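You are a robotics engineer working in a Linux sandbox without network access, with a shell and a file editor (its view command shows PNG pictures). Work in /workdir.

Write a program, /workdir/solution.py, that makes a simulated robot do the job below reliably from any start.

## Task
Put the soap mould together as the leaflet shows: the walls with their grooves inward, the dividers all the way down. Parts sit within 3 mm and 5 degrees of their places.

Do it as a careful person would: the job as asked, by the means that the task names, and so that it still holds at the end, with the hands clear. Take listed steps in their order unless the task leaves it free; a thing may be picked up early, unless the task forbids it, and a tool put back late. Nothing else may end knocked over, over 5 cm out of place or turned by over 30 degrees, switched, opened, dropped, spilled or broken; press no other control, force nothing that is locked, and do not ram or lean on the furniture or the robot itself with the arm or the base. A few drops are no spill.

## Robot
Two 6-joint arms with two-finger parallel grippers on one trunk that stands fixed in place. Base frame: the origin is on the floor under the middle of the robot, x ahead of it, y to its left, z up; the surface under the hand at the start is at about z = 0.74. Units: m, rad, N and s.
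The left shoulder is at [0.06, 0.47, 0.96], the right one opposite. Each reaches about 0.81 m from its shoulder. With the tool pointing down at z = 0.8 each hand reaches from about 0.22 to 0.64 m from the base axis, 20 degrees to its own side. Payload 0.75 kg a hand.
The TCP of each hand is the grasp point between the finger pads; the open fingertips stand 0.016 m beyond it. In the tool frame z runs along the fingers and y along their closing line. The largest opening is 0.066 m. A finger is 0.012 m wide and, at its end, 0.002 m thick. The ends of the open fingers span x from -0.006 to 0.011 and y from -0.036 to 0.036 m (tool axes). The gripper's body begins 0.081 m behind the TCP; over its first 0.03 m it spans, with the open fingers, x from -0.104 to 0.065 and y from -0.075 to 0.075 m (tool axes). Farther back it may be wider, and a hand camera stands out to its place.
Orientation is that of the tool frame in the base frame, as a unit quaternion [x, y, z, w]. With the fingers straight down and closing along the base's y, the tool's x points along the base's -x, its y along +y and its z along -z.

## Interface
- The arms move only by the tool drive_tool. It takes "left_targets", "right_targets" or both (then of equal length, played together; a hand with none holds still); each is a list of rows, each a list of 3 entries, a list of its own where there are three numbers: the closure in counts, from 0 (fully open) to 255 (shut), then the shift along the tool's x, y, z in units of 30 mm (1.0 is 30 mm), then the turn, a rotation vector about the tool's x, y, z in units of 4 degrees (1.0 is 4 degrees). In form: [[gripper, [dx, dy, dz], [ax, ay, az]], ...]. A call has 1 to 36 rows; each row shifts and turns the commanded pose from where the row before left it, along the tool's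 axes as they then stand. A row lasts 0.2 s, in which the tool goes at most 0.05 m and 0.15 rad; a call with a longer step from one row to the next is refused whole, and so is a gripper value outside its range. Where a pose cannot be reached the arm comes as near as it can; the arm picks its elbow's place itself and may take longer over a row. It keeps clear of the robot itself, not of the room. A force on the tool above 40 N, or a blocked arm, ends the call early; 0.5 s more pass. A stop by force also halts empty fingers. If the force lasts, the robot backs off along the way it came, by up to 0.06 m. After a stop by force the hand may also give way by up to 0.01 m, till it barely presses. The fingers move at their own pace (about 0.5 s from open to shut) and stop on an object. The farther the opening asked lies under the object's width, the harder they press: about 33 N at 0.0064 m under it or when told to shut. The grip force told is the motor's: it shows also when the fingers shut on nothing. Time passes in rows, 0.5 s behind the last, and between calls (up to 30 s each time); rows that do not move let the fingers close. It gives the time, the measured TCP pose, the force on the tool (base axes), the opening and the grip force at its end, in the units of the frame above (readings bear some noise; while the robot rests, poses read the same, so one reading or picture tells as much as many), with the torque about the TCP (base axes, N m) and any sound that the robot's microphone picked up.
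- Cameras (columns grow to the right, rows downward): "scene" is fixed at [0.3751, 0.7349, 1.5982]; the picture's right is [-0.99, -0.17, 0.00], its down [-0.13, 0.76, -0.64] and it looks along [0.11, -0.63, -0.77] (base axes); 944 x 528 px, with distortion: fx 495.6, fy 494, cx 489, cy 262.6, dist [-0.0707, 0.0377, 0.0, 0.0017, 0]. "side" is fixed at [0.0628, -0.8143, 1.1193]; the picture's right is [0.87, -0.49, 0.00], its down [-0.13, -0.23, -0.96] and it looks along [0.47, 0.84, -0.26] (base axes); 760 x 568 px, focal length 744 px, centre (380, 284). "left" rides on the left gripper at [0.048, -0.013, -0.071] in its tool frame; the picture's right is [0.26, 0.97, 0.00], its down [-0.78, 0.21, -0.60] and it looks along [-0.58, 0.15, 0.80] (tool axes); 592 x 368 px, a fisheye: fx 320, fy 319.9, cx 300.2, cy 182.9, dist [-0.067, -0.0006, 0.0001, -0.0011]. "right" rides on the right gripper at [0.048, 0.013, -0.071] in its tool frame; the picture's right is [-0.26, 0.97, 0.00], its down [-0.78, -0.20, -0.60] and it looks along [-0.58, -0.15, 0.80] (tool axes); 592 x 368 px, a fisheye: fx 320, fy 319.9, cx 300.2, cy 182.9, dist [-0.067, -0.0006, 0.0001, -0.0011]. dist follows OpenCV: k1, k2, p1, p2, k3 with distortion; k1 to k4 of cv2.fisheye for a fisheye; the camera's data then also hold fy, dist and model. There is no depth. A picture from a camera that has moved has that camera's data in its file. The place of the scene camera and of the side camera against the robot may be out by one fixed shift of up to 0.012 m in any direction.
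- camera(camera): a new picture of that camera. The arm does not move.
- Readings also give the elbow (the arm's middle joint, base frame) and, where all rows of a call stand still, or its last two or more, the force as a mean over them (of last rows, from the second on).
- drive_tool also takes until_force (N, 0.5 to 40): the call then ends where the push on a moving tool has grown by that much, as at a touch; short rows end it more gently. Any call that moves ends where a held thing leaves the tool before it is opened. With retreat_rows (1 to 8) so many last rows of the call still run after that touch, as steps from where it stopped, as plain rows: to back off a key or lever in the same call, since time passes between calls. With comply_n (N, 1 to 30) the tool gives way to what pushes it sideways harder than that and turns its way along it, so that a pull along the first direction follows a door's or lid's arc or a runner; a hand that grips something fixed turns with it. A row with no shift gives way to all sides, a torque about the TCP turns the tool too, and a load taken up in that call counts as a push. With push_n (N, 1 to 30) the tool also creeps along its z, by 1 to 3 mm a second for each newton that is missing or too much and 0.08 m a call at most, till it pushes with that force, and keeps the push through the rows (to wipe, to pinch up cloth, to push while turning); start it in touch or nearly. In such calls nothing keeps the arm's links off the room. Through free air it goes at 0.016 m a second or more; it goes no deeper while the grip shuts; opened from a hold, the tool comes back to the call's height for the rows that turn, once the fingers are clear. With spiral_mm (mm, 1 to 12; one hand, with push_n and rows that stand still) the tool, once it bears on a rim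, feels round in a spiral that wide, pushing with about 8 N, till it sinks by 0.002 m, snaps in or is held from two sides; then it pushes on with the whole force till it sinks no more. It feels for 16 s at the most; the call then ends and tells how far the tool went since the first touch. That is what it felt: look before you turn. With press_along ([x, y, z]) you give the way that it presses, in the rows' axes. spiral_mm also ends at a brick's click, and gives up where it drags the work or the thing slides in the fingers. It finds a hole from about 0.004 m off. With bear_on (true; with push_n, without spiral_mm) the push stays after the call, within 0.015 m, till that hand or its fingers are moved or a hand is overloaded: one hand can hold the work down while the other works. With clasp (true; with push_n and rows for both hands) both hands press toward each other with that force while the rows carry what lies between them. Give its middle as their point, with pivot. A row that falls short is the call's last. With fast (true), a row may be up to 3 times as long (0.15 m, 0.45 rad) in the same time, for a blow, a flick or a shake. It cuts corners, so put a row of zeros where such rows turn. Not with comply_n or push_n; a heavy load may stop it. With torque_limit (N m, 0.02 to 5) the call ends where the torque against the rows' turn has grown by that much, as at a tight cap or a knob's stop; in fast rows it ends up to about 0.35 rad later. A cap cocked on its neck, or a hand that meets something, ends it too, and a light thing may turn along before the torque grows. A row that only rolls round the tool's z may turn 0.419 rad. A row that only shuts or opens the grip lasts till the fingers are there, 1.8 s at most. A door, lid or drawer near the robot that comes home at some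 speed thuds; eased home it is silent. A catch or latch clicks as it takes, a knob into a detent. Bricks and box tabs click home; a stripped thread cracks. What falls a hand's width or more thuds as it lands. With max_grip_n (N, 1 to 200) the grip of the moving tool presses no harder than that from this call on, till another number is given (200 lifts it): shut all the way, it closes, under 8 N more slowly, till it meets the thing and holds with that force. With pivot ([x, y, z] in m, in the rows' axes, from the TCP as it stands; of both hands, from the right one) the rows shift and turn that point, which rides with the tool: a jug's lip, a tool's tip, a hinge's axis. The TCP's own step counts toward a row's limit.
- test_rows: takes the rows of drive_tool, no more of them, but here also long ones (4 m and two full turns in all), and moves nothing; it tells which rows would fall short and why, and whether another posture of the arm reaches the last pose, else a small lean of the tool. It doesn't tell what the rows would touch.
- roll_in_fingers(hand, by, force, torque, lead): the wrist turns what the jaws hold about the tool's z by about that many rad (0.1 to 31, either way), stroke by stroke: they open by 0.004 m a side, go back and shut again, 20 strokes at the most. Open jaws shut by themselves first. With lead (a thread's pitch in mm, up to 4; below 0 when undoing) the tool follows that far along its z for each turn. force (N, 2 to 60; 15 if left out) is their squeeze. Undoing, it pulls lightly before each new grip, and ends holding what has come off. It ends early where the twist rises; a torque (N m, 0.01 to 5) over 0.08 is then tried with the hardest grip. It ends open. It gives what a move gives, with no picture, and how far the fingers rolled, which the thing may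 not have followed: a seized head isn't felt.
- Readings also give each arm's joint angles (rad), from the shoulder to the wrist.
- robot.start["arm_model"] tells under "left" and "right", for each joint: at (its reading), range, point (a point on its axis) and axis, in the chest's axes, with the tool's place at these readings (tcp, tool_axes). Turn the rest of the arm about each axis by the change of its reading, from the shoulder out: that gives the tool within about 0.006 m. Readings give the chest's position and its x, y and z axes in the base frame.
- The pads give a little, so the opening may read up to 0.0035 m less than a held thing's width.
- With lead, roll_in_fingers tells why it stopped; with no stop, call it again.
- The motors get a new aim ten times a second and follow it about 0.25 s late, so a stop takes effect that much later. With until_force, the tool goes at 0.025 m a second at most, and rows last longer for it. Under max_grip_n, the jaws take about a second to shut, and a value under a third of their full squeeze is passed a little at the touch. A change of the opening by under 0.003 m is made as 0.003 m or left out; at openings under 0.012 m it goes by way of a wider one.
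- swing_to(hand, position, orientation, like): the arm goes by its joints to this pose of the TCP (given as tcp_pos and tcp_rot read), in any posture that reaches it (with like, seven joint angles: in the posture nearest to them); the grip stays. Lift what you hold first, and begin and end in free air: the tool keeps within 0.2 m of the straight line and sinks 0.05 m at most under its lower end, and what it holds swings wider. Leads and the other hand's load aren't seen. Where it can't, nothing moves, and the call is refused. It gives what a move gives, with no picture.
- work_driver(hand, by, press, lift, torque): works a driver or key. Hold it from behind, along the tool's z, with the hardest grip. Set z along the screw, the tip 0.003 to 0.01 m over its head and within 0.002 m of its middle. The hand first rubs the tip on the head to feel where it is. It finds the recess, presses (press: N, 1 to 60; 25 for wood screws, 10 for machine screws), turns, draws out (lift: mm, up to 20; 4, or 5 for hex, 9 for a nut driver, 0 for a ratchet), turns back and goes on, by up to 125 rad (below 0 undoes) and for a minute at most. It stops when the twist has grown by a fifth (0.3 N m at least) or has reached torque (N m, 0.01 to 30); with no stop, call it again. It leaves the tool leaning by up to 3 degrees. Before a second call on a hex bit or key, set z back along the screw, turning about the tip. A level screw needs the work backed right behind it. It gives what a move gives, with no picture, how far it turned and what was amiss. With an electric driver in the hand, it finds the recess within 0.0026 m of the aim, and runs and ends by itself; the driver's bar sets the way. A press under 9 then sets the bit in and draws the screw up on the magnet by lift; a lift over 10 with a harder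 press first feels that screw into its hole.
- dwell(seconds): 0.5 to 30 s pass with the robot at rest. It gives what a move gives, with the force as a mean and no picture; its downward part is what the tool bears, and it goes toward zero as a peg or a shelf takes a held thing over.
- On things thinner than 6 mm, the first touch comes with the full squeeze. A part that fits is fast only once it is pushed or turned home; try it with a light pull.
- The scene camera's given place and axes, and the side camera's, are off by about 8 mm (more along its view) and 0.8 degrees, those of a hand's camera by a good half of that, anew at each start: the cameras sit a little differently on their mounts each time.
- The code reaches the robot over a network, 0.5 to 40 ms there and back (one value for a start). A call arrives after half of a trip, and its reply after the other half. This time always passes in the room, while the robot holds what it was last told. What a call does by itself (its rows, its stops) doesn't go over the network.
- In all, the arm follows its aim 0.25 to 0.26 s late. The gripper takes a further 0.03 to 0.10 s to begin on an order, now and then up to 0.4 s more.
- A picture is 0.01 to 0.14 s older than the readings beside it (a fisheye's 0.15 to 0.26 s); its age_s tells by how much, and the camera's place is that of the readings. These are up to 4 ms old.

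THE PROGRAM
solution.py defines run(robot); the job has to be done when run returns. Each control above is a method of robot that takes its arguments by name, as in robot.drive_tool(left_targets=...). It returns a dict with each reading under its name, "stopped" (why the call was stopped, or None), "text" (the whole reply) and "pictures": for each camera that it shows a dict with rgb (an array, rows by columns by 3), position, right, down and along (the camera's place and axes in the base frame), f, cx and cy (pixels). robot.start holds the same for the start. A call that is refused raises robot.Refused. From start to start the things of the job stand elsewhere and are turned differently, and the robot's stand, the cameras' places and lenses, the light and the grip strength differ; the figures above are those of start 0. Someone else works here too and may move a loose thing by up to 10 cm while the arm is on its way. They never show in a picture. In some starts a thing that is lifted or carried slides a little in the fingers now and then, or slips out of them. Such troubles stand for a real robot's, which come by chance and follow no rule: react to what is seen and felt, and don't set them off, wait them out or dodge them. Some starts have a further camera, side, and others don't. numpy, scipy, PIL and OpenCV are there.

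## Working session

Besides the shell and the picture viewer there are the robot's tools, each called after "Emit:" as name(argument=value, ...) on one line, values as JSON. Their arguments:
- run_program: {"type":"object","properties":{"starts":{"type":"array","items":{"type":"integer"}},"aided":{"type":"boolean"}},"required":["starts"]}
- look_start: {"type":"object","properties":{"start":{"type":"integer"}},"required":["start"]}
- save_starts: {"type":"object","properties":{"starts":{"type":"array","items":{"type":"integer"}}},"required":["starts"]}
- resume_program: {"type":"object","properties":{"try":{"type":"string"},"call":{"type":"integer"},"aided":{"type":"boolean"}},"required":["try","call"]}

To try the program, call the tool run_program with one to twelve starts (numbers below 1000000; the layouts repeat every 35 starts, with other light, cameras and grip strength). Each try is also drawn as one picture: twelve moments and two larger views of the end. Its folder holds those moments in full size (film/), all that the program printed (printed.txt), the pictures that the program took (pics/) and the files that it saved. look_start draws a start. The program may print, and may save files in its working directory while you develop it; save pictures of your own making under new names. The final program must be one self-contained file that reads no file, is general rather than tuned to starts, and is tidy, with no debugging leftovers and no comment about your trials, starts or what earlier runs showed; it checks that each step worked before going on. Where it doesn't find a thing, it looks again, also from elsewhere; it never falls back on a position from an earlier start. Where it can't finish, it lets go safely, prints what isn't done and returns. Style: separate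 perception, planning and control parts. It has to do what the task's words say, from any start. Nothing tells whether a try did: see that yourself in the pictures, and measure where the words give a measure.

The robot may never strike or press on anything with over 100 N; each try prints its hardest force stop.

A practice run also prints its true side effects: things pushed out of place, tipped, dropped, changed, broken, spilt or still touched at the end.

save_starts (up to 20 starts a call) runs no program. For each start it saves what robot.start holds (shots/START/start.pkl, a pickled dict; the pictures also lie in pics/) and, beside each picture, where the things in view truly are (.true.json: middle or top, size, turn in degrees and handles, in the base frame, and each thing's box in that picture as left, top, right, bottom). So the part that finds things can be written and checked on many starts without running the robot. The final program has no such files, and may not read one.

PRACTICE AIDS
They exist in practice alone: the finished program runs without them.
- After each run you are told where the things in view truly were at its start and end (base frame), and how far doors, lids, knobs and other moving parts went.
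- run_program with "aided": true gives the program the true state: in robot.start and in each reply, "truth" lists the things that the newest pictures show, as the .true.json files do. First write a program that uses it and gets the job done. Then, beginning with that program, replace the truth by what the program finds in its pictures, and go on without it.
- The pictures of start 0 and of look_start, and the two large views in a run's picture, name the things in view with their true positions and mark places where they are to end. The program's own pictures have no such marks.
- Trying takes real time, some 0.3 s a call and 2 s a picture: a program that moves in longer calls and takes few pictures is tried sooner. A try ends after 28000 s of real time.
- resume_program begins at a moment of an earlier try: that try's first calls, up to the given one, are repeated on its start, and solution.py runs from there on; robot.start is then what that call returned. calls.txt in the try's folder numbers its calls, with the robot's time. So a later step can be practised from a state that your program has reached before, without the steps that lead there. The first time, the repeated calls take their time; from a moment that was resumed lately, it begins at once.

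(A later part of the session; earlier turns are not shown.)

```bash
cd /workdir; ls; wc -l src/*; cat src/00_head.py src/10_geometry.py src/20_parts.py src/22_arm.py src/24_mould.py
```

```text
dev
pics
runs
shots
solution.py
src
start0
v
    10 src/00_head.py
    98 src/10_geometry.py
   157 src/20_parts.py
   109 src/22_arm.py
    22 src/24_mould.py
   112 src/30_pictures.py
   325 src/32_fitting.py
    79 src/33_calibration.py
    76 src/34_finding.py
   166 src/35_scene.py
   128 src/36_eyes.py
    96 src/40_clear.py
   144 src/42_transfers.py
   149 src/44_station.py
    59 src/46_sights.py
   171 src/50_hands.py
   169 src/52_steps.py
   100 src/54_insert.py
    61 src/60_job.py
  2231 total
import copy
import itertools
import math

import cv2
import numpy as np
from scipy import ndimage, optimize
from scipy.spatial import cKDTree
from scipy.spatial.transform import Rotation

# ============================================================================
# Geometry: poses are 4 x 4 matrices, lengths in metres, angles in radians
# ============================================================================

MM = 1e-3
DEG = math.pi / 180
UP = np.array([0.0, 0.0, 1.0])


def rotation(vector):
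    return cv2.Rodrigues(np.asarray(vector, float))[0]


def rotation_vector(matrix):
    return Rotation.from_matrix(matrix).as_rotvec()


def pose(position=(0, 0, 0), turn=(0, 0, 0)):
    out = np.eye(4)
    out[:3, :3] = rotation(turn)
    out[:3, 3] = position
    return out


def about_y(angle):
    c, s, zero = np.cos(angle), np.sin(angle), np.zeros_like(angle)
    return np.moveaxis(np.array([[c, zero, s], [zero, zero + 1, zero], [-s, zero, c]]), (0, 1), (-2, -1))


def about_z(angle):
    c, s, zero = np.cos(angle), np.sin(angle), np.zeros_like(angle)
    return np.moveaxis(np.array([[c, -s, zero], [s, c, zero], [zero, zero, zero + 1]]), (0, 1), (-2, -1))


def flat_pose(x, y, z, yaw):
    """An upright pose, or a stack of them."""
    x, y, z, yaw = np.broadcast_arrays(x, y, z, np.asarray(yaw, float))
    out = np.zeros(yaw.shape + (4, 4))
    out[..., :3, :3], out[..., 3] = about_z(yaw), np.stack([x, y, z, np.ones_like(yaw)], -1)
    return out


def inverse(a):
    out = np.eye(4)
    out[:3, :3] = a[:3, :3].T
    out[:3, 3] = -a[:3, :3].T @ a[:3, 3]
    return out


def carry(a, points):
    """Points of a's frame, in the frame that a is given in. A stack of poses gives a stack of results."""
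    return np.asarray(points) @ np.swapaxes(a[..., :3, :3], -1, -2) + (a[:3, 3] if a.ndim == 2 else a[..., None, :3, 3])


def shifted(a, shift):
    out = a.copy()
    out[..., :3, 3] += shift
    return out


def nudged(a, step):
    """The pose shifted by step[:3] and turned about its own origin by step[3:]."""
    out = shifted(a, step[:3])
    out[..., :3, :3] = rotation(step[3:]) @ a[..., :3, :3]
    return out


def difference(a, b):
    """The step that nudges b onto a."""
    return np.r_[a[:3, 3] - b[:3, 3], rotation_vector(a[:3, :3] @ b[:3, :3].T)]


def yaw_of(a):
    return np.arctan2(a[..., 1, 0], a[..., 0, 0])


def wrap(angle, period=2 * math.pi):
    return (angle + period / 2) % period - period / 2


def unit(v):
    return v / np.maximum(np.linalg.norm(v, axis=-1, keepdims=True), 1e-12)


def skew(v):
    return np.array([[0, -v[2], v[1]], [v[2], 0, -v[0]], [-v[1], v[0], 0]])


def halfway(a, b, share):
    """The pose that lies this share of the way from a to b."""
    return nudged(a, share * difference(b, a))


def lattice(low, high, spacing):
    """Points that cover the faces of a box."""
    axes = [np.linspace(a, b, max(2, math.ceil((b - a) / spacing) + 1)) for a, b in zip(low, high)]
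    points = np.stack(np.meshgrid(*axes), -1).reshape(-1, 3)
    return points[((points == low) | (points == high)).any(1)]
# ============================================================================
# Models: the parts. A part's frame has its origin in the middle of its foot,
# x along its length and z up; a wall's grooves open toward its -y.
# ============================================================================

TABLE, WALL, BOARD, PLASTIC, DARK = range(5)        # classes of colour
TABLE_Z = 0.74
PLATFORM_X, PLATFORM_Z = 0.178, 0.82    # front and top of the plate that carries the arms
BASE_TOP = 28 * MM
PIN_X, PIN_Y, PIN_TOP = 92 * MM, 92 * MM, 50 * MM
SIDE_Y, END_X, CELL = 89 * MM, 125.5 * MM, 60 * MM     # where walls and dividers stand on the base
RACK_X, RACK_FLOOR = np.array([-69, -23, 23, 69]) * MM, 6 * MM


class Shape:
    """A solid, given in millimetres: boxes that block the view, and points along its edges."""

    SPACING = 2.0

    def __init__(self, name, colour, rounding=0.0):
        self.name, self.colour, self.rounding = name, colour, rounding * MM
        self.boxes, self.samples, self.labels = [], [], []

    def box(self, low, high):
        self.boxes.append((low, high))

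    def line(self, a, b, face_a, face_b):
        """An edge between two faces, which are given by their normals."""
        a, b = np.array(a, float), np.array(b, float)
        length = np.linalg.norm(b - a)
        count, number = max(1, round(length / self.SPACING)), len(self.labels)
        for share in (np.arange(count) + 0.5) / count:
            self.samples.append((a + share * (b - a), (b - a) / length, face_a, face_b))
            self.labels.append((number, count, length / count, 0))

    def hole(self, centre, radius, count=12):
        """The rim of a hole in a top face."""
        for angle in np.arange(count) * 2 * math.pi / count:
            out = np.array([math.cos(angle), math.sin(angle), 0])
            self.samples.append((centre + radius * out, np.cross(UP, out), UP, -out))
            self.labels.append((len(self.labels), count, 2 * math.pi * radius / count, 1))

    def prism(self, outline, low, high, axes=(0, 1, 2)):
        """The edges of an anticlockwise outline that is drawn out along the last of the axes."""
        def point(u, v, w):
            out = np.zeros(3)
            out[list(axes)] = u, v, w
            return out

        outline = np.array(outline, float)
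        outward = [point(v, -u, 0) for u, v in unit(np.roll(outline, -1, 0) - outline)]
        for i in range(len(outline)):
            a, b = outline[i - 1], outline[i]
            self.line(point(*a, low), point(*b, low), point(0, 0, -1), outward[i - 1])
            self.line(point(*a, high), point(*b, high), point(0, 0, 1), outward[i - 1])
            self.line(point(*b, low), point(*b, high), outward[i - 1], outward[i])

    def insets(self, sight):
        """From each point of the sharp edges to where the rounded ones show, when they are seen from these directions."""
        corner = self.normal_a + self.normal_b
        grazed = unit(np.cross(self.tangents, sight))
        grazed *= np.sign((grazed * corner).sum(1, keepdims=True))
        crease = np.minimum((sight * self.normal_a).sum(1), (sight * self.normal_b).sum(1)) > 0.1
        return self.rounding * (np.where(crease[:, None], unit(corner * [1, 1, 0.45]), grazed) - corner)

    def finished(self):
        self.boxes = np.array(self.boxes, float) * MM
        self.bounds = np.array([self.boxes[:, 0].min(0), self.boxes[:, 1].max(0)])
        self.length, self.thickness, self.height = self.bounds[1] - self.bounds[0]
        points, self.tangents, self.normal_a, self.normal_b = np.array(self.samples, float).reshape(-1, 4, 3).swapaxes(0, 1)
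        edge, self.edge_size, lengths, self.rim = np.array(self.labels).reshape(-1, 4).T
        self.points, self.lengths, self.edge = points * MM, lengths * MM, edge.astype(int)
        return self


def wall_shape(name, length, thickness, grooves, holes=()):
    shape, a, b, height = Shape(name, WALL), length / 2, thickness / 2, 45
    outline, start = [(-a, -b)], -a
    for x, width, depth in grooves:
        left, right = x - width / 2, x + width / 2
        outline += [(left, -b), (left, depth - b), (right, depth - b), (right, -b)]
        shape.box((start, -b, 0), (left, b, height))
        start = right
    shape.box((start, -b, 0), (a, b, height))
    shape.box((-a, depth - b, 0), (a, b, height))
    shape.notches = np.array([(x, depth / 2 - b, height) for x, width, _ in grooves if width < 10]) * MM
    shape.prism(outline + [(a, -b), (a, b), (-a, b)], 0, height)
    for x in holes:
        shape.hole(np.array([x, (PIN_Y - SIDE_Y) / MM, height]), 4.45)
    return shape.finished()


def base_shape():
    shape, a, b, feet, top = Shape("base", BOARD, rounding=1.5), 155, 108, 4, BASE_TOP / MM
    shape.prism([(-a, -b), (a, -b), (a, b), (-a, b)], feet, top)
    shape.box((-a, -b, feet), (a, b, top))
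    for x, y in itertools.product((-PIN_X / MM, PIN_X / MM), (-PIN_Y / MM, PIN_Y / MM)):
        shape.box((x - 4, y - 4, top), (x + 4, y + 4, PIN_TOP / MM))
    return shape.finished()


def long_divider_shape():
    shape, a, height, slot, depth = Shape("long divider", PLASTIC), 122.1, 44.2, 2.9, 23.2
    outline, start = [(-a, 0), (a, 0), (a, height)], a
    for x in (CELL / MM, 0, -CELL / MM):
        outline += [(x + slot, height), (x + slot, height - depth), (x - slot, height - depth), (x - slot, height)]
        shape.box((x + slot, -2, 0), (start, 2, height))
        start = x - slot
    shape.box((-a, -2, 0), (start, 2, height))
    shape.box((-a, -2, 0), (a, 2, height - depth))
    shape.prism(outline + [(-a, height)], -2, 2, (0, 2, 1))
    return shape.finished()


def short_divider_shape():
    shape, a, height, slot, depth = Shape("short divider", PLASTIC), 82.5, 44.5, 2.95, 23.3
    tab_foot, tab_top, top = 38.4, 28.5, 61.5
    half = [(slot, depth), (slot, 0), (a, 0), (a, height), (tab_foot, height), (tab_top, top)]
    shape.prism(half + [(-x, z) for x, z in half[::-1]], -2, 2, (0, 2, 1))
    shape.box((-a, -2, 0), (-slot, 2, height))
    shape.box((slot, -2, 0), (a, 2, height))
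    for x, z in ((tab_top, top), ((tab_top + tab_foot) / 2, (top + height) / 2)):
        shape.box((-x, -2, depth), (x, 2, z))
    return shape.finished()


def rack_shape():
    shape, a, b, rail, floor, top = Shape("rack", BOARD), 87, 52, 13.6, RACK_FLOOR / MM, 28
    shape.box((-a, -b, 0), (a, b, floor))
    cuts = [-a] + [x / MM + k * 2.8 for x in RACK_X for k in (-1, 1)] + [a]
    for k in (-1, 1):
        near, far = sorted((k * b, k * (b - rail)))
        for start, end in zip(cuts[::2], cuts[1::2]):
            shape.box((start, near, 0), (end, far, top))
            shape.line((start, near, top), (end, near, top), UP, (0, -1, 0))
            shape.line((start, far, top), (end, far, top), UP, (0, 1, 0))
        shape.line((-a, k * b, 0), (a, k * b, 0), -UP, (0, k, 0))
        shape.line((k * a, -b, 0), (k * a, b, 0), -UP, (k, 0, 0))
        shape.line((k * a, rail - b, floor), (k * a, b - rail, floor), UP, (k, 0, 0))
        for j in (-1, 1):
            shape.line((j * a, near, top), (j * a, far, top), UP, (j, 0, 0))
            shape.line((j * a, k * b, 0), (j * a, k * b, top), (j, 0, 0), (0, k, 0))
    return shape.finished()


def platform_shape():
    """The plate that carries the arms, a little enlarged."""
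    shape = Shape("platform", DARK)
    shape.box((-600, -900, TABLE_Z / MM), (PLATFORM_X / MM + 10, 900, PLATFORM_Z / MM + 4))
    return shape.finished()


BASE, RACK, PLATFORM = base_shape(), rack_shape(), platform_shape()
LONG_DIVIDER, SHORT_DIVIDER = long_divider_shape(), short_divider_shape()
END_WALL = wall_shape("end wall", 165, 15, [(0, 5.8, 5)])
SIDE_WALL = wall_shape("side wall", 292, 22, holes=(-PIN_X / MM, PIN_X / MM), grooves=[
    (x / MM, 16.8 if abs(x) == END_X else 5.8, 6) for x in (-END_X, -CELL, 0, CELL, END_X)])
# ============================================================================
# Models: the arms
# ============================================================================

def tool_reading(readings, name):
    return pose(readings[name + "_tcp_pos"], Rotation.from_quat(readings[name + "_tcp_rot"]).as_rotvec())


class Arm:
    """Kinematics of one arm: waist, shoulder, elbow, forearm roll, wrist pitch and tool roll.

    All methods take stacks of postures or poses as well as single ones."""

    JOINTS = [0, 1, 3, 4, 5, 6]         # their places among the readings

    def __init__(self, name, start):
        model = start["arm_model"][name]
        at, points = np.array(model["at"]), np.array(model["point"])
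        self.name = name
        self.side = 1 if name == "left" else -1
        sense = np.sign(model["axis"][0][2])
        self.sense = np.array([sense, 1, 1, sense, 1, sense])
        self.low, self.high = np.array(model["range"])[self.JOINTS].T
        self.shoulder = points[1] + start["chest position"]
        self.upper = (points[3] - points[1]) @ about_z(sense * at[0]) @ about_y(at[1])
        self.forearm = np.linalg.norm(points[5] - points[3])
        self.hand = np.linalg.norm(model["tcp"] - points[5])

    def posture(self, readings):
        """The joints' angles, from the tool's pose where that can be done: it is read more finely than they are."""
        coarse = np.array(readings[self.name + "_joint angles"])[self.JOINTS] * self.sense
        fine = self.solve(tool_reading(readings, self.name))
        return fine if np.abs(fine - coarse).max() < 0.03 else coarse

    def links(self, posture):
        """The elbow, the wrist and the tool's pose."""
        q = np.moveaxis(np.asarray(posture, float), -1, 0)
        upper = about_z(q[0]) @ about_y(q[1])
        fore = upper @ about_y(q[2])
        elbow = self.shoulder + upper @ self.upper
        wrist = elbow + self.forearm * fore[..., 2]
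        tool = np.zeros(q.shape[1:] + (4, 4))
        tool[..., :3, :3] = fore @ about_z(q[3]) @ about_y(q[4]) @ about_z(q[5])
        tool[..., :3, 3] = wrist + self.hand * tool[..., :3, 2]
        tool[..., 3, 3] = 1
        return elbow, wrist, tool

    def tool(self, posture):
        return self.links(posture)[2]

    def solve(self, tool):
        """The elbow-up posture for a pose of the tool; not a number where it is out of reach."""
        x, y, z = np.moveaxis(tool[..., :3, 3] - self.hand * tool[..., :3, 2] - self.shoulder, -1, 0)
        out, upper, kink = np.hypot(x, y), np.linalg.norm(self.upper), math.atan2(self.upper[0], self.upper[2])
        cosine = (out ** 2 + z ** 2 - upper ** 2 - self.forearm ** 2) / (2 * upper * self.forearm)
        bend = np.arccos(np.where(np.abs(cosine) < 1, cosine, np.nan))
        waist, elbow = np.arctan2(y, x), bend + kink
        shoulder = np.arctan2(out, z) - kink - np.arctan2(self.forearm * np.sin(bend), upper + self.forearm * cosine)
        rest = np.swapaxes(about_z(waist) @ about_y(shoulder + elbow), -1, -2) @ tool[..., :3, :3]
        return np.stack([waist, shoulder, elbow, np.arctan2(rest[..., 1, 2], rest[..., 0, 2]),
                         np.arccos(np.clip(rest[..., 2, 2], -1, 1)), np.arctan2(rest[..., 2, 1], -rest[..., 2, 0])], -1)

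    def ease(self, posture):
        """How far a posture is from the joints' stops and from stretched joints, in radians; -1 out of reach."""
        low = np.maximum(self.low, [-9, -9, 0.45, -1.9, 0.1, -9])
        high = np.minimum(self.high, [9, 9, 9, 1.9, 9, 9])
        return np.nan_to_num(np.minimum(posture - low, high - posture).min(-1), nan=-1.0)


FULL_OPENING = 66 * MM
PAD = np.array([2.2, 0, 13]) * MM       # where the fingertips grip, in the tool's frame
BLADE = np.array([                      # the two convex pieces of a finger; y counts outward from the tip's inner face
    (7.2, 0, 16), (-2.8, 0, 16), (7.2, 3.2, 16), (-2.8, 3.2, 16),
    (23, 5, -42), (22, 25, -42), (-40, 5, -50), (-40, 25, -50)]) * MM
KNUCKLE = np.array([(x, y, z) for x, z in ((19, -37), (27, -42), (29, -53), (18, -62), (-40, -50), (-40, -62))
                    for y in (5, 30)]) * MM
GRIPPER_BOXES = np.array([              # rail, camera, mount and wrist, in the tool's frame
    [(-45, -75, -112), (25, 75, -72)], [(25, -30, -102), (66, 30, -78)],
    [(-106, -30, -150), (-40, 30, -95)], [(-38, -38, -225), (38, 38, -112)]]) * MM


def between(points, count):
    """Points on the lines between any two of these."""
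    first, second = np.triu_indices(len(points), 1)
    shares = np.linspace(0, 1, count)[:, None, None]
    return (points[first] * shares + points[second] * (1 - shares)).reshape(-1, 3)


def fingers(points, opening):
    """The points of both fingers in the tool's frame."""
    return [(points + [0, opening / 2, 0]) * [1, side, 1] for side in (-1, 1)]


def pointing_down(position, yaw=0.0, tilt=0.0):
    """A pose of the tool with its pads at this position; the fingers lean by 'tilt' toward the direction 'yaw'."""
    return pose(position, (0, 0, yaw)) @ pose(turn=(0, math.pi - tilt, 0)) @ pose(-PAD)


def link_points(start, end, radius):
    """Points on a tube round a link."""
    along = unit(end - start)
    across = unit(np.cross(along, UP + [0.01, 0, 0]))
    ring = [math.cos(a) * across + math.sin(a) * np.cross(along, across) for a in np.arange(8) * math.pi / 4]
    return (np.linspace(start, end, 10)[:, None] + radius * np.array(ring)).reshape(-1, 3)


FINGER_POINTS = np.r_[np.linspace(np.linspace(BLADE[[0, 2]], BLADE[[4, 5]], 9),
                                  np.linspace(BLADE[[1, 3]], BLADE[[6, 7]], 9), 4).reshape(-1, 3), KNUCKLE]
GRIPPER_POINTS = [lattice(low, high, 30 * MM) for low, high in GRIPPER_BOXES]
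# ============================================================================
# Models: the finished mould, in the leaflet's order
# ============================================================================

class Place:
    """Where a part belongs on the base. 'entry' is how far above its seat it starts to engage."""

    def __init__(self, shape, x, y, yaw, entry):
        self.shape, self.entry = shape, entry
        turns = (0,) if shape.colour == WALL else (0, math.pi)
        self.seats = np.array([flat_pose(x, y, BASE_TOP, yaw + turn) for turn in turns])


STEPS = [
    [Place(SIDE_WALL, 0, SIDE_Y, 0, PIN_TOP - BASE_TOP), Place(SIDE_WALL, 0, -SIDE_Y, math.pi, PIN_TOP - BASE_TOP)],
    [Place(END_WALL, k * END_X, 0, -k * math.pi / 2, SIDE_WALL.height) for k in (1, -1)],
    [Place(LONG_DIVIDER, 0, 0, 0, END_WALL.height)],
    [Place(SHORT_DIVIDER, k * CELL, 0, math.pi / 2, SIDE_WALL.height) for k in (1, 0, -1)]]
PLACES = [place for step in STEPS for place in step]
PINS = np.array([(i * PIN_X, j * PIN_Y, PIN_TOP) for i in (-1, 1) for j in (-1, 1)])
RACK_SEATS = [(SHORT_DIVIDER if k else LONG_DIVIDER, flat_pose(x, 0, RACK_FLOOR, math.pi / 2))
              for k, x in enumerate(RACK_X)]
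```

```bash
cd /workdir; cat src/50_hands.py src/52_steps.py
```

```text
# ============================================================================
# Control: moving the hands
# ============================================================================

class Trouble(Exception):
    """A step did not turn out as planned; the job looks round again and goes on from what it finds."""


class Hand:
    """One arm with its gripper and camera.

    The joints stick, so each rests short of its aim by a lag that depends on the way it last moved.
    The hand learns these lags and adds them to its aims."""

    LAGS = np.array([[-3, -36, 3, -2, -9, -5], [3, 8, 11, 3, 0, 4]]) * 1e-3     # moving down, moving up
    SLACK = np.array([2, 2.5, 4, 3, 4, 4]) * 1e-3       # a joint is not turned back for less than this
    RUN_UP = np.array([18, 30, 30, 22, 25, 22]) * 1e-3

    def __init__(self, name, start):
        self.name, self.arm = name, Arm(name, start)
        tool = tool_reading(start, name)
        self.calibration = Calibration(self.arm, inverse(tool) @ camera_pose(start["pictures"][name]))
        self.read(start)
        self.aim = self.arm.solve(tool)
        self.home = self.arm.solve(pointing_down((0.30, 0.40 * self.arm.side, 1.0), -30 * DEG * self.arm.side))
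        self.lags, self.learnt_at = self.LAGS.copy(), self.posture
        self.ways = np.ones(6, int)     # for each joint: 1 if it last moved up
        self.closure = 0
        self.load = None                # the thing that it holds
        self.correction = np.zeros(6)   # from the calibrated pose to the one last seen in a picture

    def read(self, readings):
        self.posture = self.arm.posture(readings)
        self.opening = readings[self.name + "_width"]
        self.force = np.array(readings[self.name + "_wrist_force"])

    @property
    def tool(self):
        return nudged(self.calibration.tool(self.posture), self.correction)

    def posture_for(self, tool):
        return self.calibration.posture(nudged(tool, -self.correction))

    def distance_to(self, tool):
        return np.linalg.norm(difference(tool, self.tool) * [1, 1, 0.5, 0.03, 0.03, 0.05])

    def line_to(self, tool, step):
        """The postures along a straight line to this pose."""
        start = self.tool
        way = difference(tool, start)
        count = max(1, math.ceil(max(np.linalg.norm(way[:3]), 0.3 * np.linalg.norm(way[3:])) / step))
        path = np.array([self.posture_for(halfway(start, tool, k / count)) for k in range(1, count + 1)])
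        if np.isnan(path).any() or (path < self.arm.low).any() or (path > self.arm.high).any():
            raise Trouble(f"the {self.name} hand cannot reach along a line")
        return path

    def run_up(self, tool):
        """Postures that come down to this pose with all joints sliding: only so do they stop where expected."""
        goal = self.posture_for(tool)
        down = goal - self.posture_for(shifted(tool, 20 * MM * UP))
        start = goal - np.where(down > -2e-3, 1, -1) * np.maximum(np.abs(down), self.RUN_UP)
        if np.isnan(start).any():
            raise Trouble(f"the {self.name} hand cannot reach so far")
        return np.r_[joint_line(self.posture, start, 0.04), np.linspace(start, goal, 7)]

    def aims_along(self, path, steady):
        """The aims that take the joints through these postures, after one that only takes up the lags.

        In a steady move a joint keeps the lag that it has, unless it has to turn back."""
        lag, last, runs, aims = self.aim - self.posture, self.posture, np.zeros(6), []
        for posture in path:
            step = posture - last
            runs = np.where(step * runs < 0, 0, runs) + step
            ways = np.where(np.abs(runs) > self.SLACK, runs > 0, self.ways)
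            anew = (ways != self.ways) | ((np.abs(runs) > self.SLACK) & (not steady))
            lag, self.ways = np.where(anew, self.lags[ways, range(6)], lag), ways
            if not aims:
                aims.append(self.aim + 0.8 * (last + lag - self.aim))
            aims.append(np.clip(posture + lag, self.arm.low + 0.005, self.arm.high - 0.005))
            last = posture
        return aims

    def learn_lags(self):
        """After a run-up: take over the lags, wholly in a new posture and in part in the same one."""
        share = 0.5 if np.abs(self.posture - self.learnt_at).max() < 0.1 else 0.9
        self.lags[self.ways, range(6)] += share * (self.aim - self.posture - self.lags[self.ways, range(6)])
        self.learnt_at = self.posture

    def row(self, start, end):
        step = inverse(self.arm.tool(start)) @ self.arm.tool(end)
        return [self.closure, (step[:3, 3] / 0.03).tolist(), (rotation_vector(step[:3, :3]) / (4 * DEG)).tolist()]

    def rows_needed(self, start, end):
        way = difference(self.arm.tool(end), self.arm.tool(start))
        return max(1, math.ceil(max(np.linalg.norm(way[:3]) / 0.044, np.linalg.norm(way[3:]) / 0.135)))


class Motion:
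    """Sends the hands' moves to the robot."""

    MOST_ROWS, REST_ROWS = 36, 2

    def __init__(self, robot):
        self.robot = robot
        self.hands = [Hand(name, robot.start) for name in ("left", "right")]
        self.aims_known = True

    def other(self, hand):
        return self.hands[hand is self.hands[0]]

    def read(self, reply):
        for hand in self.hands:
            hand.read(reply)
        return reply

    def drive(self, aims, **options):
        """Take each of these hands through its list of aims, and let them come to rest."""
        ways = {hand: [hand.aim] for hand in aims}
        for k in range(max(map(len, aims.values())) + self.REST_ROWS):
            ahead = [some[min(k, len(some) - 1)] for some in aims.values()]
            count = max(hand.rows_needed(ways[hand][-1], aim) for hand, aim in zip(aims, ahead))
            for way, aim in zip(ways.values(), ahead):
                way.extend(np.linspace(way[-1], aim, count + 1)[1:])
        for first in range(0, len(next(iter(ways.values()))) - 1, self.MOST_ROWS):
            parts = {hand: way[first:first + self.MOST_ROWS + 1] for hand, way in ways.items()}
            rows = {hand.name + "_targets": [hand.row(a, b) for a, b in zip(part, part[1:])]
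                    for hand, part in parts.items()}
            reply = self.read(self.robot.drive_tool(**rows, **options))
            for hand, part in parts.items():
                hand.aim = hand.posture if reply["stopped"] else part[-1]
            if reply["stopped"]:
                self.aims_known = False
                raise Trouble(f"a move was stopped: {reply['stopped']}")

    def follow(self, paths, steady=False):
        """Move each of these hands through its postures."""
        self.drive({hand: hand.aims_along(path, steady) for hand, path in paths.items()})

    def straight(self, goals, step=10 * MM):
        self.follow({hand: hand.line_to(tool, step) for hand, tool in goals.items()}, steady=True)

    def reach(self, goals, tolerance=1.5 * MM, tries=3):
        """Bring these hands down to poses in free air, again and again till their readings show them there."""
        for _ in range(tries):
            self.follow({hand: hand.run_up(tool) for hand, tool in goals.items()})
            for hand in goals:
                hand.learn_lags()
            goals = {hand: tool for hand, tool in goals.items() if hand.distance_to(tool) > tolerance}
            if not goals:
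                break

    def renew_aims(self):
        """A stop leaves the aims uncertain. With the hands in free air, give them outright."""
        for hand in [] if self.aims_known else self.hands:
            tool, angles = hand.arm.tool(hand.aim), np.zeros(7)
            angles[Arm.JOINTS] = hand.aim * hand.arm.sense
            self.read(self.robot.swing_to(hand=hand.name, position=tool[:3, 3].tolist(), like=angles.tolist(),
                                          orientation=Rotation.from_matrix(tool[:3, :3]).as_quat().tolist()))
        self.aims_known = True

    def relax(self, hands):
        """Take back the aims to where the hands have got to, so that they press on nothing."""
        self.drive({hand: list(np.linspace(hand.aim, hand.posture + hand.lags.mean(0), 4)[1:]) for hand in hands})

    def set_fingers(self, hands, opening):
        """Open the fingers this far; 0 shuts them on what lies between them."""
        closure = int(round(255 * (1 - opening / FULL_OPENING)))
        if any(hand.closure != closure for hand in hands):
            for hand in hands:
                hand.closure = closure
            self.drive({hand: [hand.aim] * 2 for hand in hands})
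# ============================================================================
# Control: the single steps
# ============================================================================

class Steps:
    """Looking round, taking, setting down and sliding, each with its checks."""

    SWEEP = ((0.34, 0.36, 0, -25), (0.42, 0.46, -120, -25), (0.5, 0.44, -90, -25),      # x, y, yaw and tilt, for the left
             (0.5, 0.30, -60, -10), (0.5, 0.22, -60, 5), (0.26, 0.22, -30, -10))
    CLEAR_Z = TABLE_Z + BASE_TOP + SHORT_DIVIDER.height + 15 * MM

    def __init__(self, robot):
        self.motion, self.scene = Motion(robot), Scene()
        self.hands = self.motion.hands
        self.eyes, self.planner = Eyes(robot, self.hands, self.scene), Planner(self.scene, self.hands)

    def try_travel(self, hand, posture):
        path = Router(hand, self.motion.other(hand), self.planner.terrain()).route(posture)
        if path is not None:
            hand.correction = np.zeros(6)
            self.motion.follow({hand: path})
        return path is not None

    def park(self, hand):
        if np.abs(hand.posture - hand.home).max() > 0.1 and not self.try_travel(hand, hand.home):
            raise Trouble(f"the {hand.name} hand finds no way back")

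    def travel(self, hand, tool):
        posture = hand.calibration.posture(tool)
        if np.isnan(posture).any() or not self.try_travel(hand, posture):
            raise Trouble(f"the {hand.name} hand finds no clear way")

    def rise(self, hand, height):
        """Go straight up, or as far as the arm gets."""
        for share in (1, 0.8, 0.6, 0.4):
            tool = shifted(hand.tool, share * height * UP)
            if hand.arm.ease(hand.posture_for(tool)) > -0.1:
                return self.motion.straight({hand: tool})

    def withdraw(self):
        """Whatever the hands were doing: keep what they truly hold, let go of all else and get clear."""
        self.motion.relax(self.hands)
        for hand in self.hands:
            if hand.load is not None and not self.grips(hand, hand.load.shape.thickness):
                where = hand.tool @ hand.load.seat
                hand.load.pose = flat_pose(*where[:2, 3], TABLE_Z, yaw_of(where))
                hand.load.carrier = hand.load = None
            if hand.load is None and hand.closure == 255:
                self.motion.set_fingers([hand], hand.opening + 14 * MM)
        for hand in self.hands:
            lowest = carry(hand.tool, hand_points(hand))[:, 2].min()
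            if lowest < self.CLEAR_Z:
                self.rise(hand, self.CLEAR_Z - lowest)
        self.motion.renew_aims()

    def look_round(self):
        """Take both cameras over the table and find all things anew."""
        for hand in self.hands:
            self.park(hand)
        self.motion.set_fingers([hand for hand in self.hands if hand.load is None], FULL_OPENING)
        views = []
        for x, y, yaw, tilt in self.SWEEP:
            self.motion.follow({hand: joint_line(hand.posture, hand.calibration.posture(pointing_down(
                (x, hand.arm.side * y, 1.05), hand.arm.side * yaw * DEG, tilt * DEG)), 0.09) for hand in self.hands})
            views += self.eyes.views(self.hands)
        self.motion.follow({hand: joint_line(hand.posture, hand.home, 0.09) for hand in self.hands})
        lost = self.eyes.survey(views)
        if lost:
            raise Trouble("not found: " + ", ".join(map(str, lost)))

    def close_in(self, targets, wanted):
        """Bring open hands down onto their grasps, which are given in the frame of the wanted thing."""
        def goals(above):
            return {hand: shifted(wanted.pose @ target, above * UP) for hand, target in targets.items()}

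        for _ in range(3):
            self.motion.reach(goals(26 * MM))
            self.eyes.look(list(targets), [wanted])
            if all(hand.distance_to(goal) < 2.5 * MM for hand, goal in goals(26 * MM).items()):
                break
        self.motion.straight(goals(0), 7 * MM)

    @staticmethod
    def grips(hand, thickness):
        return max(thickness - 3.7 * MM, 1.2 * MM) < hand.opening < thickness + 1.5 * MM

    def check_grip(self, hand, thickness):
        if not self.grips(hand, thickness):
            raise Trouble(f"the {hand.name} hand's fingers are {hand.opening / MM:.1f} mm apart")

    def take(self, transfer):
        hand, part = transfer.hand, transfer.part
        target = transfer.tipped @ transfer.grasp
        self.park(self.motion.other(hand))
        self.travel(hand, shifted(part.pose @ target, HOVER * UP))
        self.motion.set_fingers([hand], FULL_OPENING)
        before = part.corners()
        fit = self.eyes.look([hand], [part])
        if np.abs(part.corners() - before).max() > 9 * MM:
            raise Trouble(f"the {part} has been moved")
        if part.shape.colour == WALL and faces_wrong_way(fit.views, part):
            part.pose = turned_round(part.pose)
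            raise Trouble(f"the {part} faces the other way")
        self.motion.set_fingers([hand], transfer.opening)
        self.close_in({hand: target}, part)
        seen = inverse(part.pose @ transfer.tipped) @ hand.tool
        self.motion.set_fingers([hand], 0)
        self.check_grip(hand, part.shape.thickness)
        hand.load, part.carrier = part, hand
        part.seat = inverse(shifted(transfer.grasp, (seen - transfer.grasp)[:3, 3] * [1, 0, 1]))
        self.rise(hand, HOVER)
        self.check_grip(hand, part.shape.thickness)

    def let_go(self, hand, carrier=None, seat=None):
        part = hand.load
        part.pose = hand.tool @ part.seat
        self.motion.set_fingers([hand], GRASPS[part.shape].opening)
        hand.load, part.carrier, part.seat = None, carrier, seat
        self.rise(hand, 60 * MM)
        self.motion.set_fingers([hand], FULL_OPENING)

    def set_down(self, transfer):
        hand, part = transfer.hand, transfer.part
        self.travel(hand, shifted(transfer.goal, HOVER * UP) @ inverse(part.seat))
        for above, step in ((12 * MM, 10 * MM), (-3 * MM, 3 * MM)):
            self.motion.straight({hand: shifted(transfer.goal, above * UP) @ inverse(part.seat)}, step)
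        self.check_grip(hand, part.shape.thickness)
        self.let_go(hand)
        self.eyes.look([hand], [part])

    def slide_base(self, grasps, way):
        """Pinch two pins of the base and draw it along the way."""
        base = self.scene.base
        for hand in self.hands:
            self.park(hand)
        for hand, grasp in grasps.items():
            self.travel(hand, shifted(base.pose @ grasp, HOVER * UP))
        self.motion.set_fingers(self.hands, FULL_OPENING)
        self.eyes.look(self.hands, [base])
        self.motion.set_fingers(self.hands, PinGrasps.OPENING)
        for above in (20 * MM, 0):
            self.motion.reach({hand: shifted(base.pose @ grasp, above * UP) for hand, grasp in grasps.items()})
            self.eyes.look(self.hands, [base])
        self.motion.set_fingers(self.hands, 0)
        for hand in self.hands:
            self.check_grip(hand, 8 * MM)
        grips = {hand: inverse(base.pose) @ hand.tool for hand in self.hands}
        lead = np.zeros(3)
        for poses in np.array_split(way[1:], math.ceil(len(way) / 6)):
            paths = {hand: hand.posture_for(shifted(poses @ grip, lead)) for hand, grip in grips.items()}
            if any(np.isnan(path).any() for path in paths.values()):
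                break
            self.motion.follow(paths)
            self.scene.put(base, self.base_between(grips))
            lead = np.clip(lead + 0.8 * (poses[-1] - base.pose)[:3, 3], -12 * MM, 12 * MM) * [1, 1, 0]
        self.motion.relax(self.hands)
        self.motion.set_fingers(self.hands, PinGrasps.OPENING)
        self.motion.straight({hand: shifted(hand.tool, HOVER / 2 * UP) for hand in self.hands})
        self.motion.set_fingers(self.hands, FULL_OPENING)
        self.eyes.look(self.hands, [base])

    @staticmethod
    def base_between(grips):
        """The pose of the base, from the two hands that hold it."""
        on_base = np.array([carry(grip, PAD) for grip in grips.values()])
        in_room = np.array([carry(hand.tool, PAD) for hand in grips])
        yaw = np.subtract(*(math.atan2(*(pair[0] - pair[1])[1::-1]) for pair in (in_room, on_base)))
        x, y, _ = in_room.mean(0) - about_z(yaw) @ on_base.mean(0)
        return flat_pose(x, y, TABLE_Z, yaw)
```

```bash
cd /workdir; cat src/54_insert.py src/60_job.py
```

```text
# ============================================================================
# Control: putting a part into the mould
# ============================================================================

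class Insertion:
    """One hand lowers a part into its place while the other hand's camera watches."""

    PRESS = 4 * MM      # how far below a touch the hand is sent
    SEATED = 3.2 * MM   # a part that seems no higher than this is let go

    def __init__(self, steps, transfer):
        self.steps, self.transfer = steps, transfer
        self.motion, self.eyes, self.base = steps.motion, steps.eyes, steps.scene.base
        self.hand, self.part, self.entry = transfer.hand, transfer.part, transfer.place.entry
        self.watcher = steps.motion.other(self.hand)

    @property
    def seat(self):
        return self.base.pose @ self.transfer.goal

    def misses(self):
        """How far the part's two lower ends lie from their seats: along the part, across it and upward."""
        ends = self.part.shape.bounds * [1, 0, 0]
        return carry(inverse(self.seat) @ self.part.pose, ends) - ends

    def tool_at(self, height):
        return shifted(self.seat, height * UP) @ inverse(self.part.seat)

    def look(self):
        self.steps.check_grip(self.hand, self.part.shape.thickness)
        self.eyes.look([self.watcher, self.hand], [self.part, self.base])
        return self.misses()

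    def post_watcher(self, sights):
        """Send the watcher to the best of the sights that it has not been to yet, and look."""
        while sights:
            if self.steps.try_travel(self.watcher, sights.pop(0)):
                return self.look()
        raise Trouble(f"the {self.watcher.name} hand finds nowhere to watch from")

    def line_up(self):
        """Bring the part to just above where it engages."""
        for _ in range(4):
            self.motion.reach({self.hand: self.tool_at(self.entry + 5 * MM)}, 1 * MM, tries=2)
            if (np.abs(self.look())[:, :2] < [1.0 * MM, 1.4 * MM]).all():
                break

    def wiggle(self):
        """Press lightly and move to and fro, first along the part and then across it, most at an end that is held up."""
        start, heights = shifted(self.hand.tool, -self.PRESS * UP), self.misses()[:, 2]
        uneven = np.clip((heights[1] - heights[0]) / (5 * MM), -1, 1)
        corners = np.array([(0, 0), (0, 0), (2, 0), (-2, 0), (0, 0), (0, 2), (0, -2), (0, 0)]) * MM
        tools = [self.seat @ flat_pose(x, y, 0, uneven * y / (0.35 * self.part.shape.length)) @ inverse(self.seat) @ start
                 for x, y in np.linspace(corners[:-1], corners[1:], 3, axis=1)[:, 1:].reshape(-1, 2)]
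        self.motion.follow({self.hand: self.hand.posture_for(np.array(tools))})

    def sinks_to(self, height):
        """Look, and wiggle for as long as that helps, till the whole part is below this height."""
        highest, in_vain = self.look()[:, 2].max(), 0
        while highest > height and in_vain < 2:
            self.wiggle()
            before, highest = highest, self.look()[:, 2].max()
            in_vain += highest > before - 1.5 * MM
        return highest <= height

    def push_home(self):
        drop = self.misses()[:, 2].mean() - self.entry + 7 * MM
        self.motion.straight({self.hand: shifted(self.hand.tool, -drop * UP)}, 4 * MM)
        if not self.sinks_to(self.entry - 1.5 * MM):
            return False
        for _ in range(2):
            self.motion.straight({self.hand: self.tool_at(-4 * MM)}, 6 * MM)
            if self.sinks_to(self.SEATED):
                return True
        return False

    def draw_out(self):
        """Lift the part clear, and level it on the way so that it does not jam."""
        for _ in range(3):
            self.motion.straight({self.hand: self.tool_at(self.entry + 8 * MM)}, 5 * MM)
            if self.look()[:, 2].min() > self.entry + 1 * MM:
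                break

    def run(self):
        self.steps.travel(self.hand, self.tool_at(self.entry + 25 * MM))
        self.motion.set_fingers([self.watcher], FULL_OPENING)
        sights = Sights(self.steps.planner, self.eyes, self.watcher, self.transfer).ranked()
        for attempt in range(6):
            if attempt % 2 == 0:
                self.post_watcher(sights)
            self.line_up()
            if self.push_home():
                break
            self.draw_out()
        else:
            raise Trouble(f"the {self.part} does not go in")
        self.motion.relax([self.hand])
        self.part.place = self.transfer.place
        self.steps.let_go(self.hand, self.base, self.transfer.goal)
        self.eyes.look([self.watcher, self.hand], [self.part, self.base])
# ============================================================================
# The job
# ============================================================================

class Job:
    """Puts the mould together, looking round anew whenever a step has not turned out as planned."""

    MOST_SETBACKS = 5

    def __init__(self, robot):
        self.steps, self.refusal = Steps(robot), robot.Refused
        self.scene, self.planner = self.steps.scene, self.steps.planner

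    def carry_out(self, transfer):
        self.steps.take(transfer)
        self.deliver(transfer)

    def deliver(self, transfer):
        if transfer.place is None:
            self.steps.set_down(transfer)
        else:
            Insertion(self.steps, transfer).run()

    def bring_base_near(self):
        for _ in range(10):
            stations = Stations(self.planner)
            if stations.well_placed():
                return
            slide = stations.best_slide()
            if slide.obstacles:
                self.carry_out(min((self.planner.aside(
                    wall, [place for place in PLACES if place.shape is wall.shape], slide.poses[-1],
                    slide.swept(self.scene.base)) for wall in slide.obstacles), key=lambda transfer: transfer.cost))
            else:
                self.steps.slide_base(*PinGrasps(self.planner).best(slide.poses))
        raise Trouble("the base does not come within reach")

    def work(self):
        self.steps.look_round()
        for hand in self.steps.hands:
            if hand.load is not None:
                self.deliver(self.planner.onward(hand))
        if not any(part.place for part in self.scene.parts):
            self.bring_base_near()
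        while self.planner.open_places():
            self.carry_out(self.planner.next_transfer())
        for hand in self.steps.hands:
            self.steps.park(hand)

    def run(self):
        for setback in range(self.MOST_SETBACKS):
            try:
                if setback:
                    self.steps.withdraw()
                return self.work()
            except (Trouble, self.refusal) as trouble:
                print(f"Setback: {trouble}")


def run(robot):
    Job(robot).run()
```

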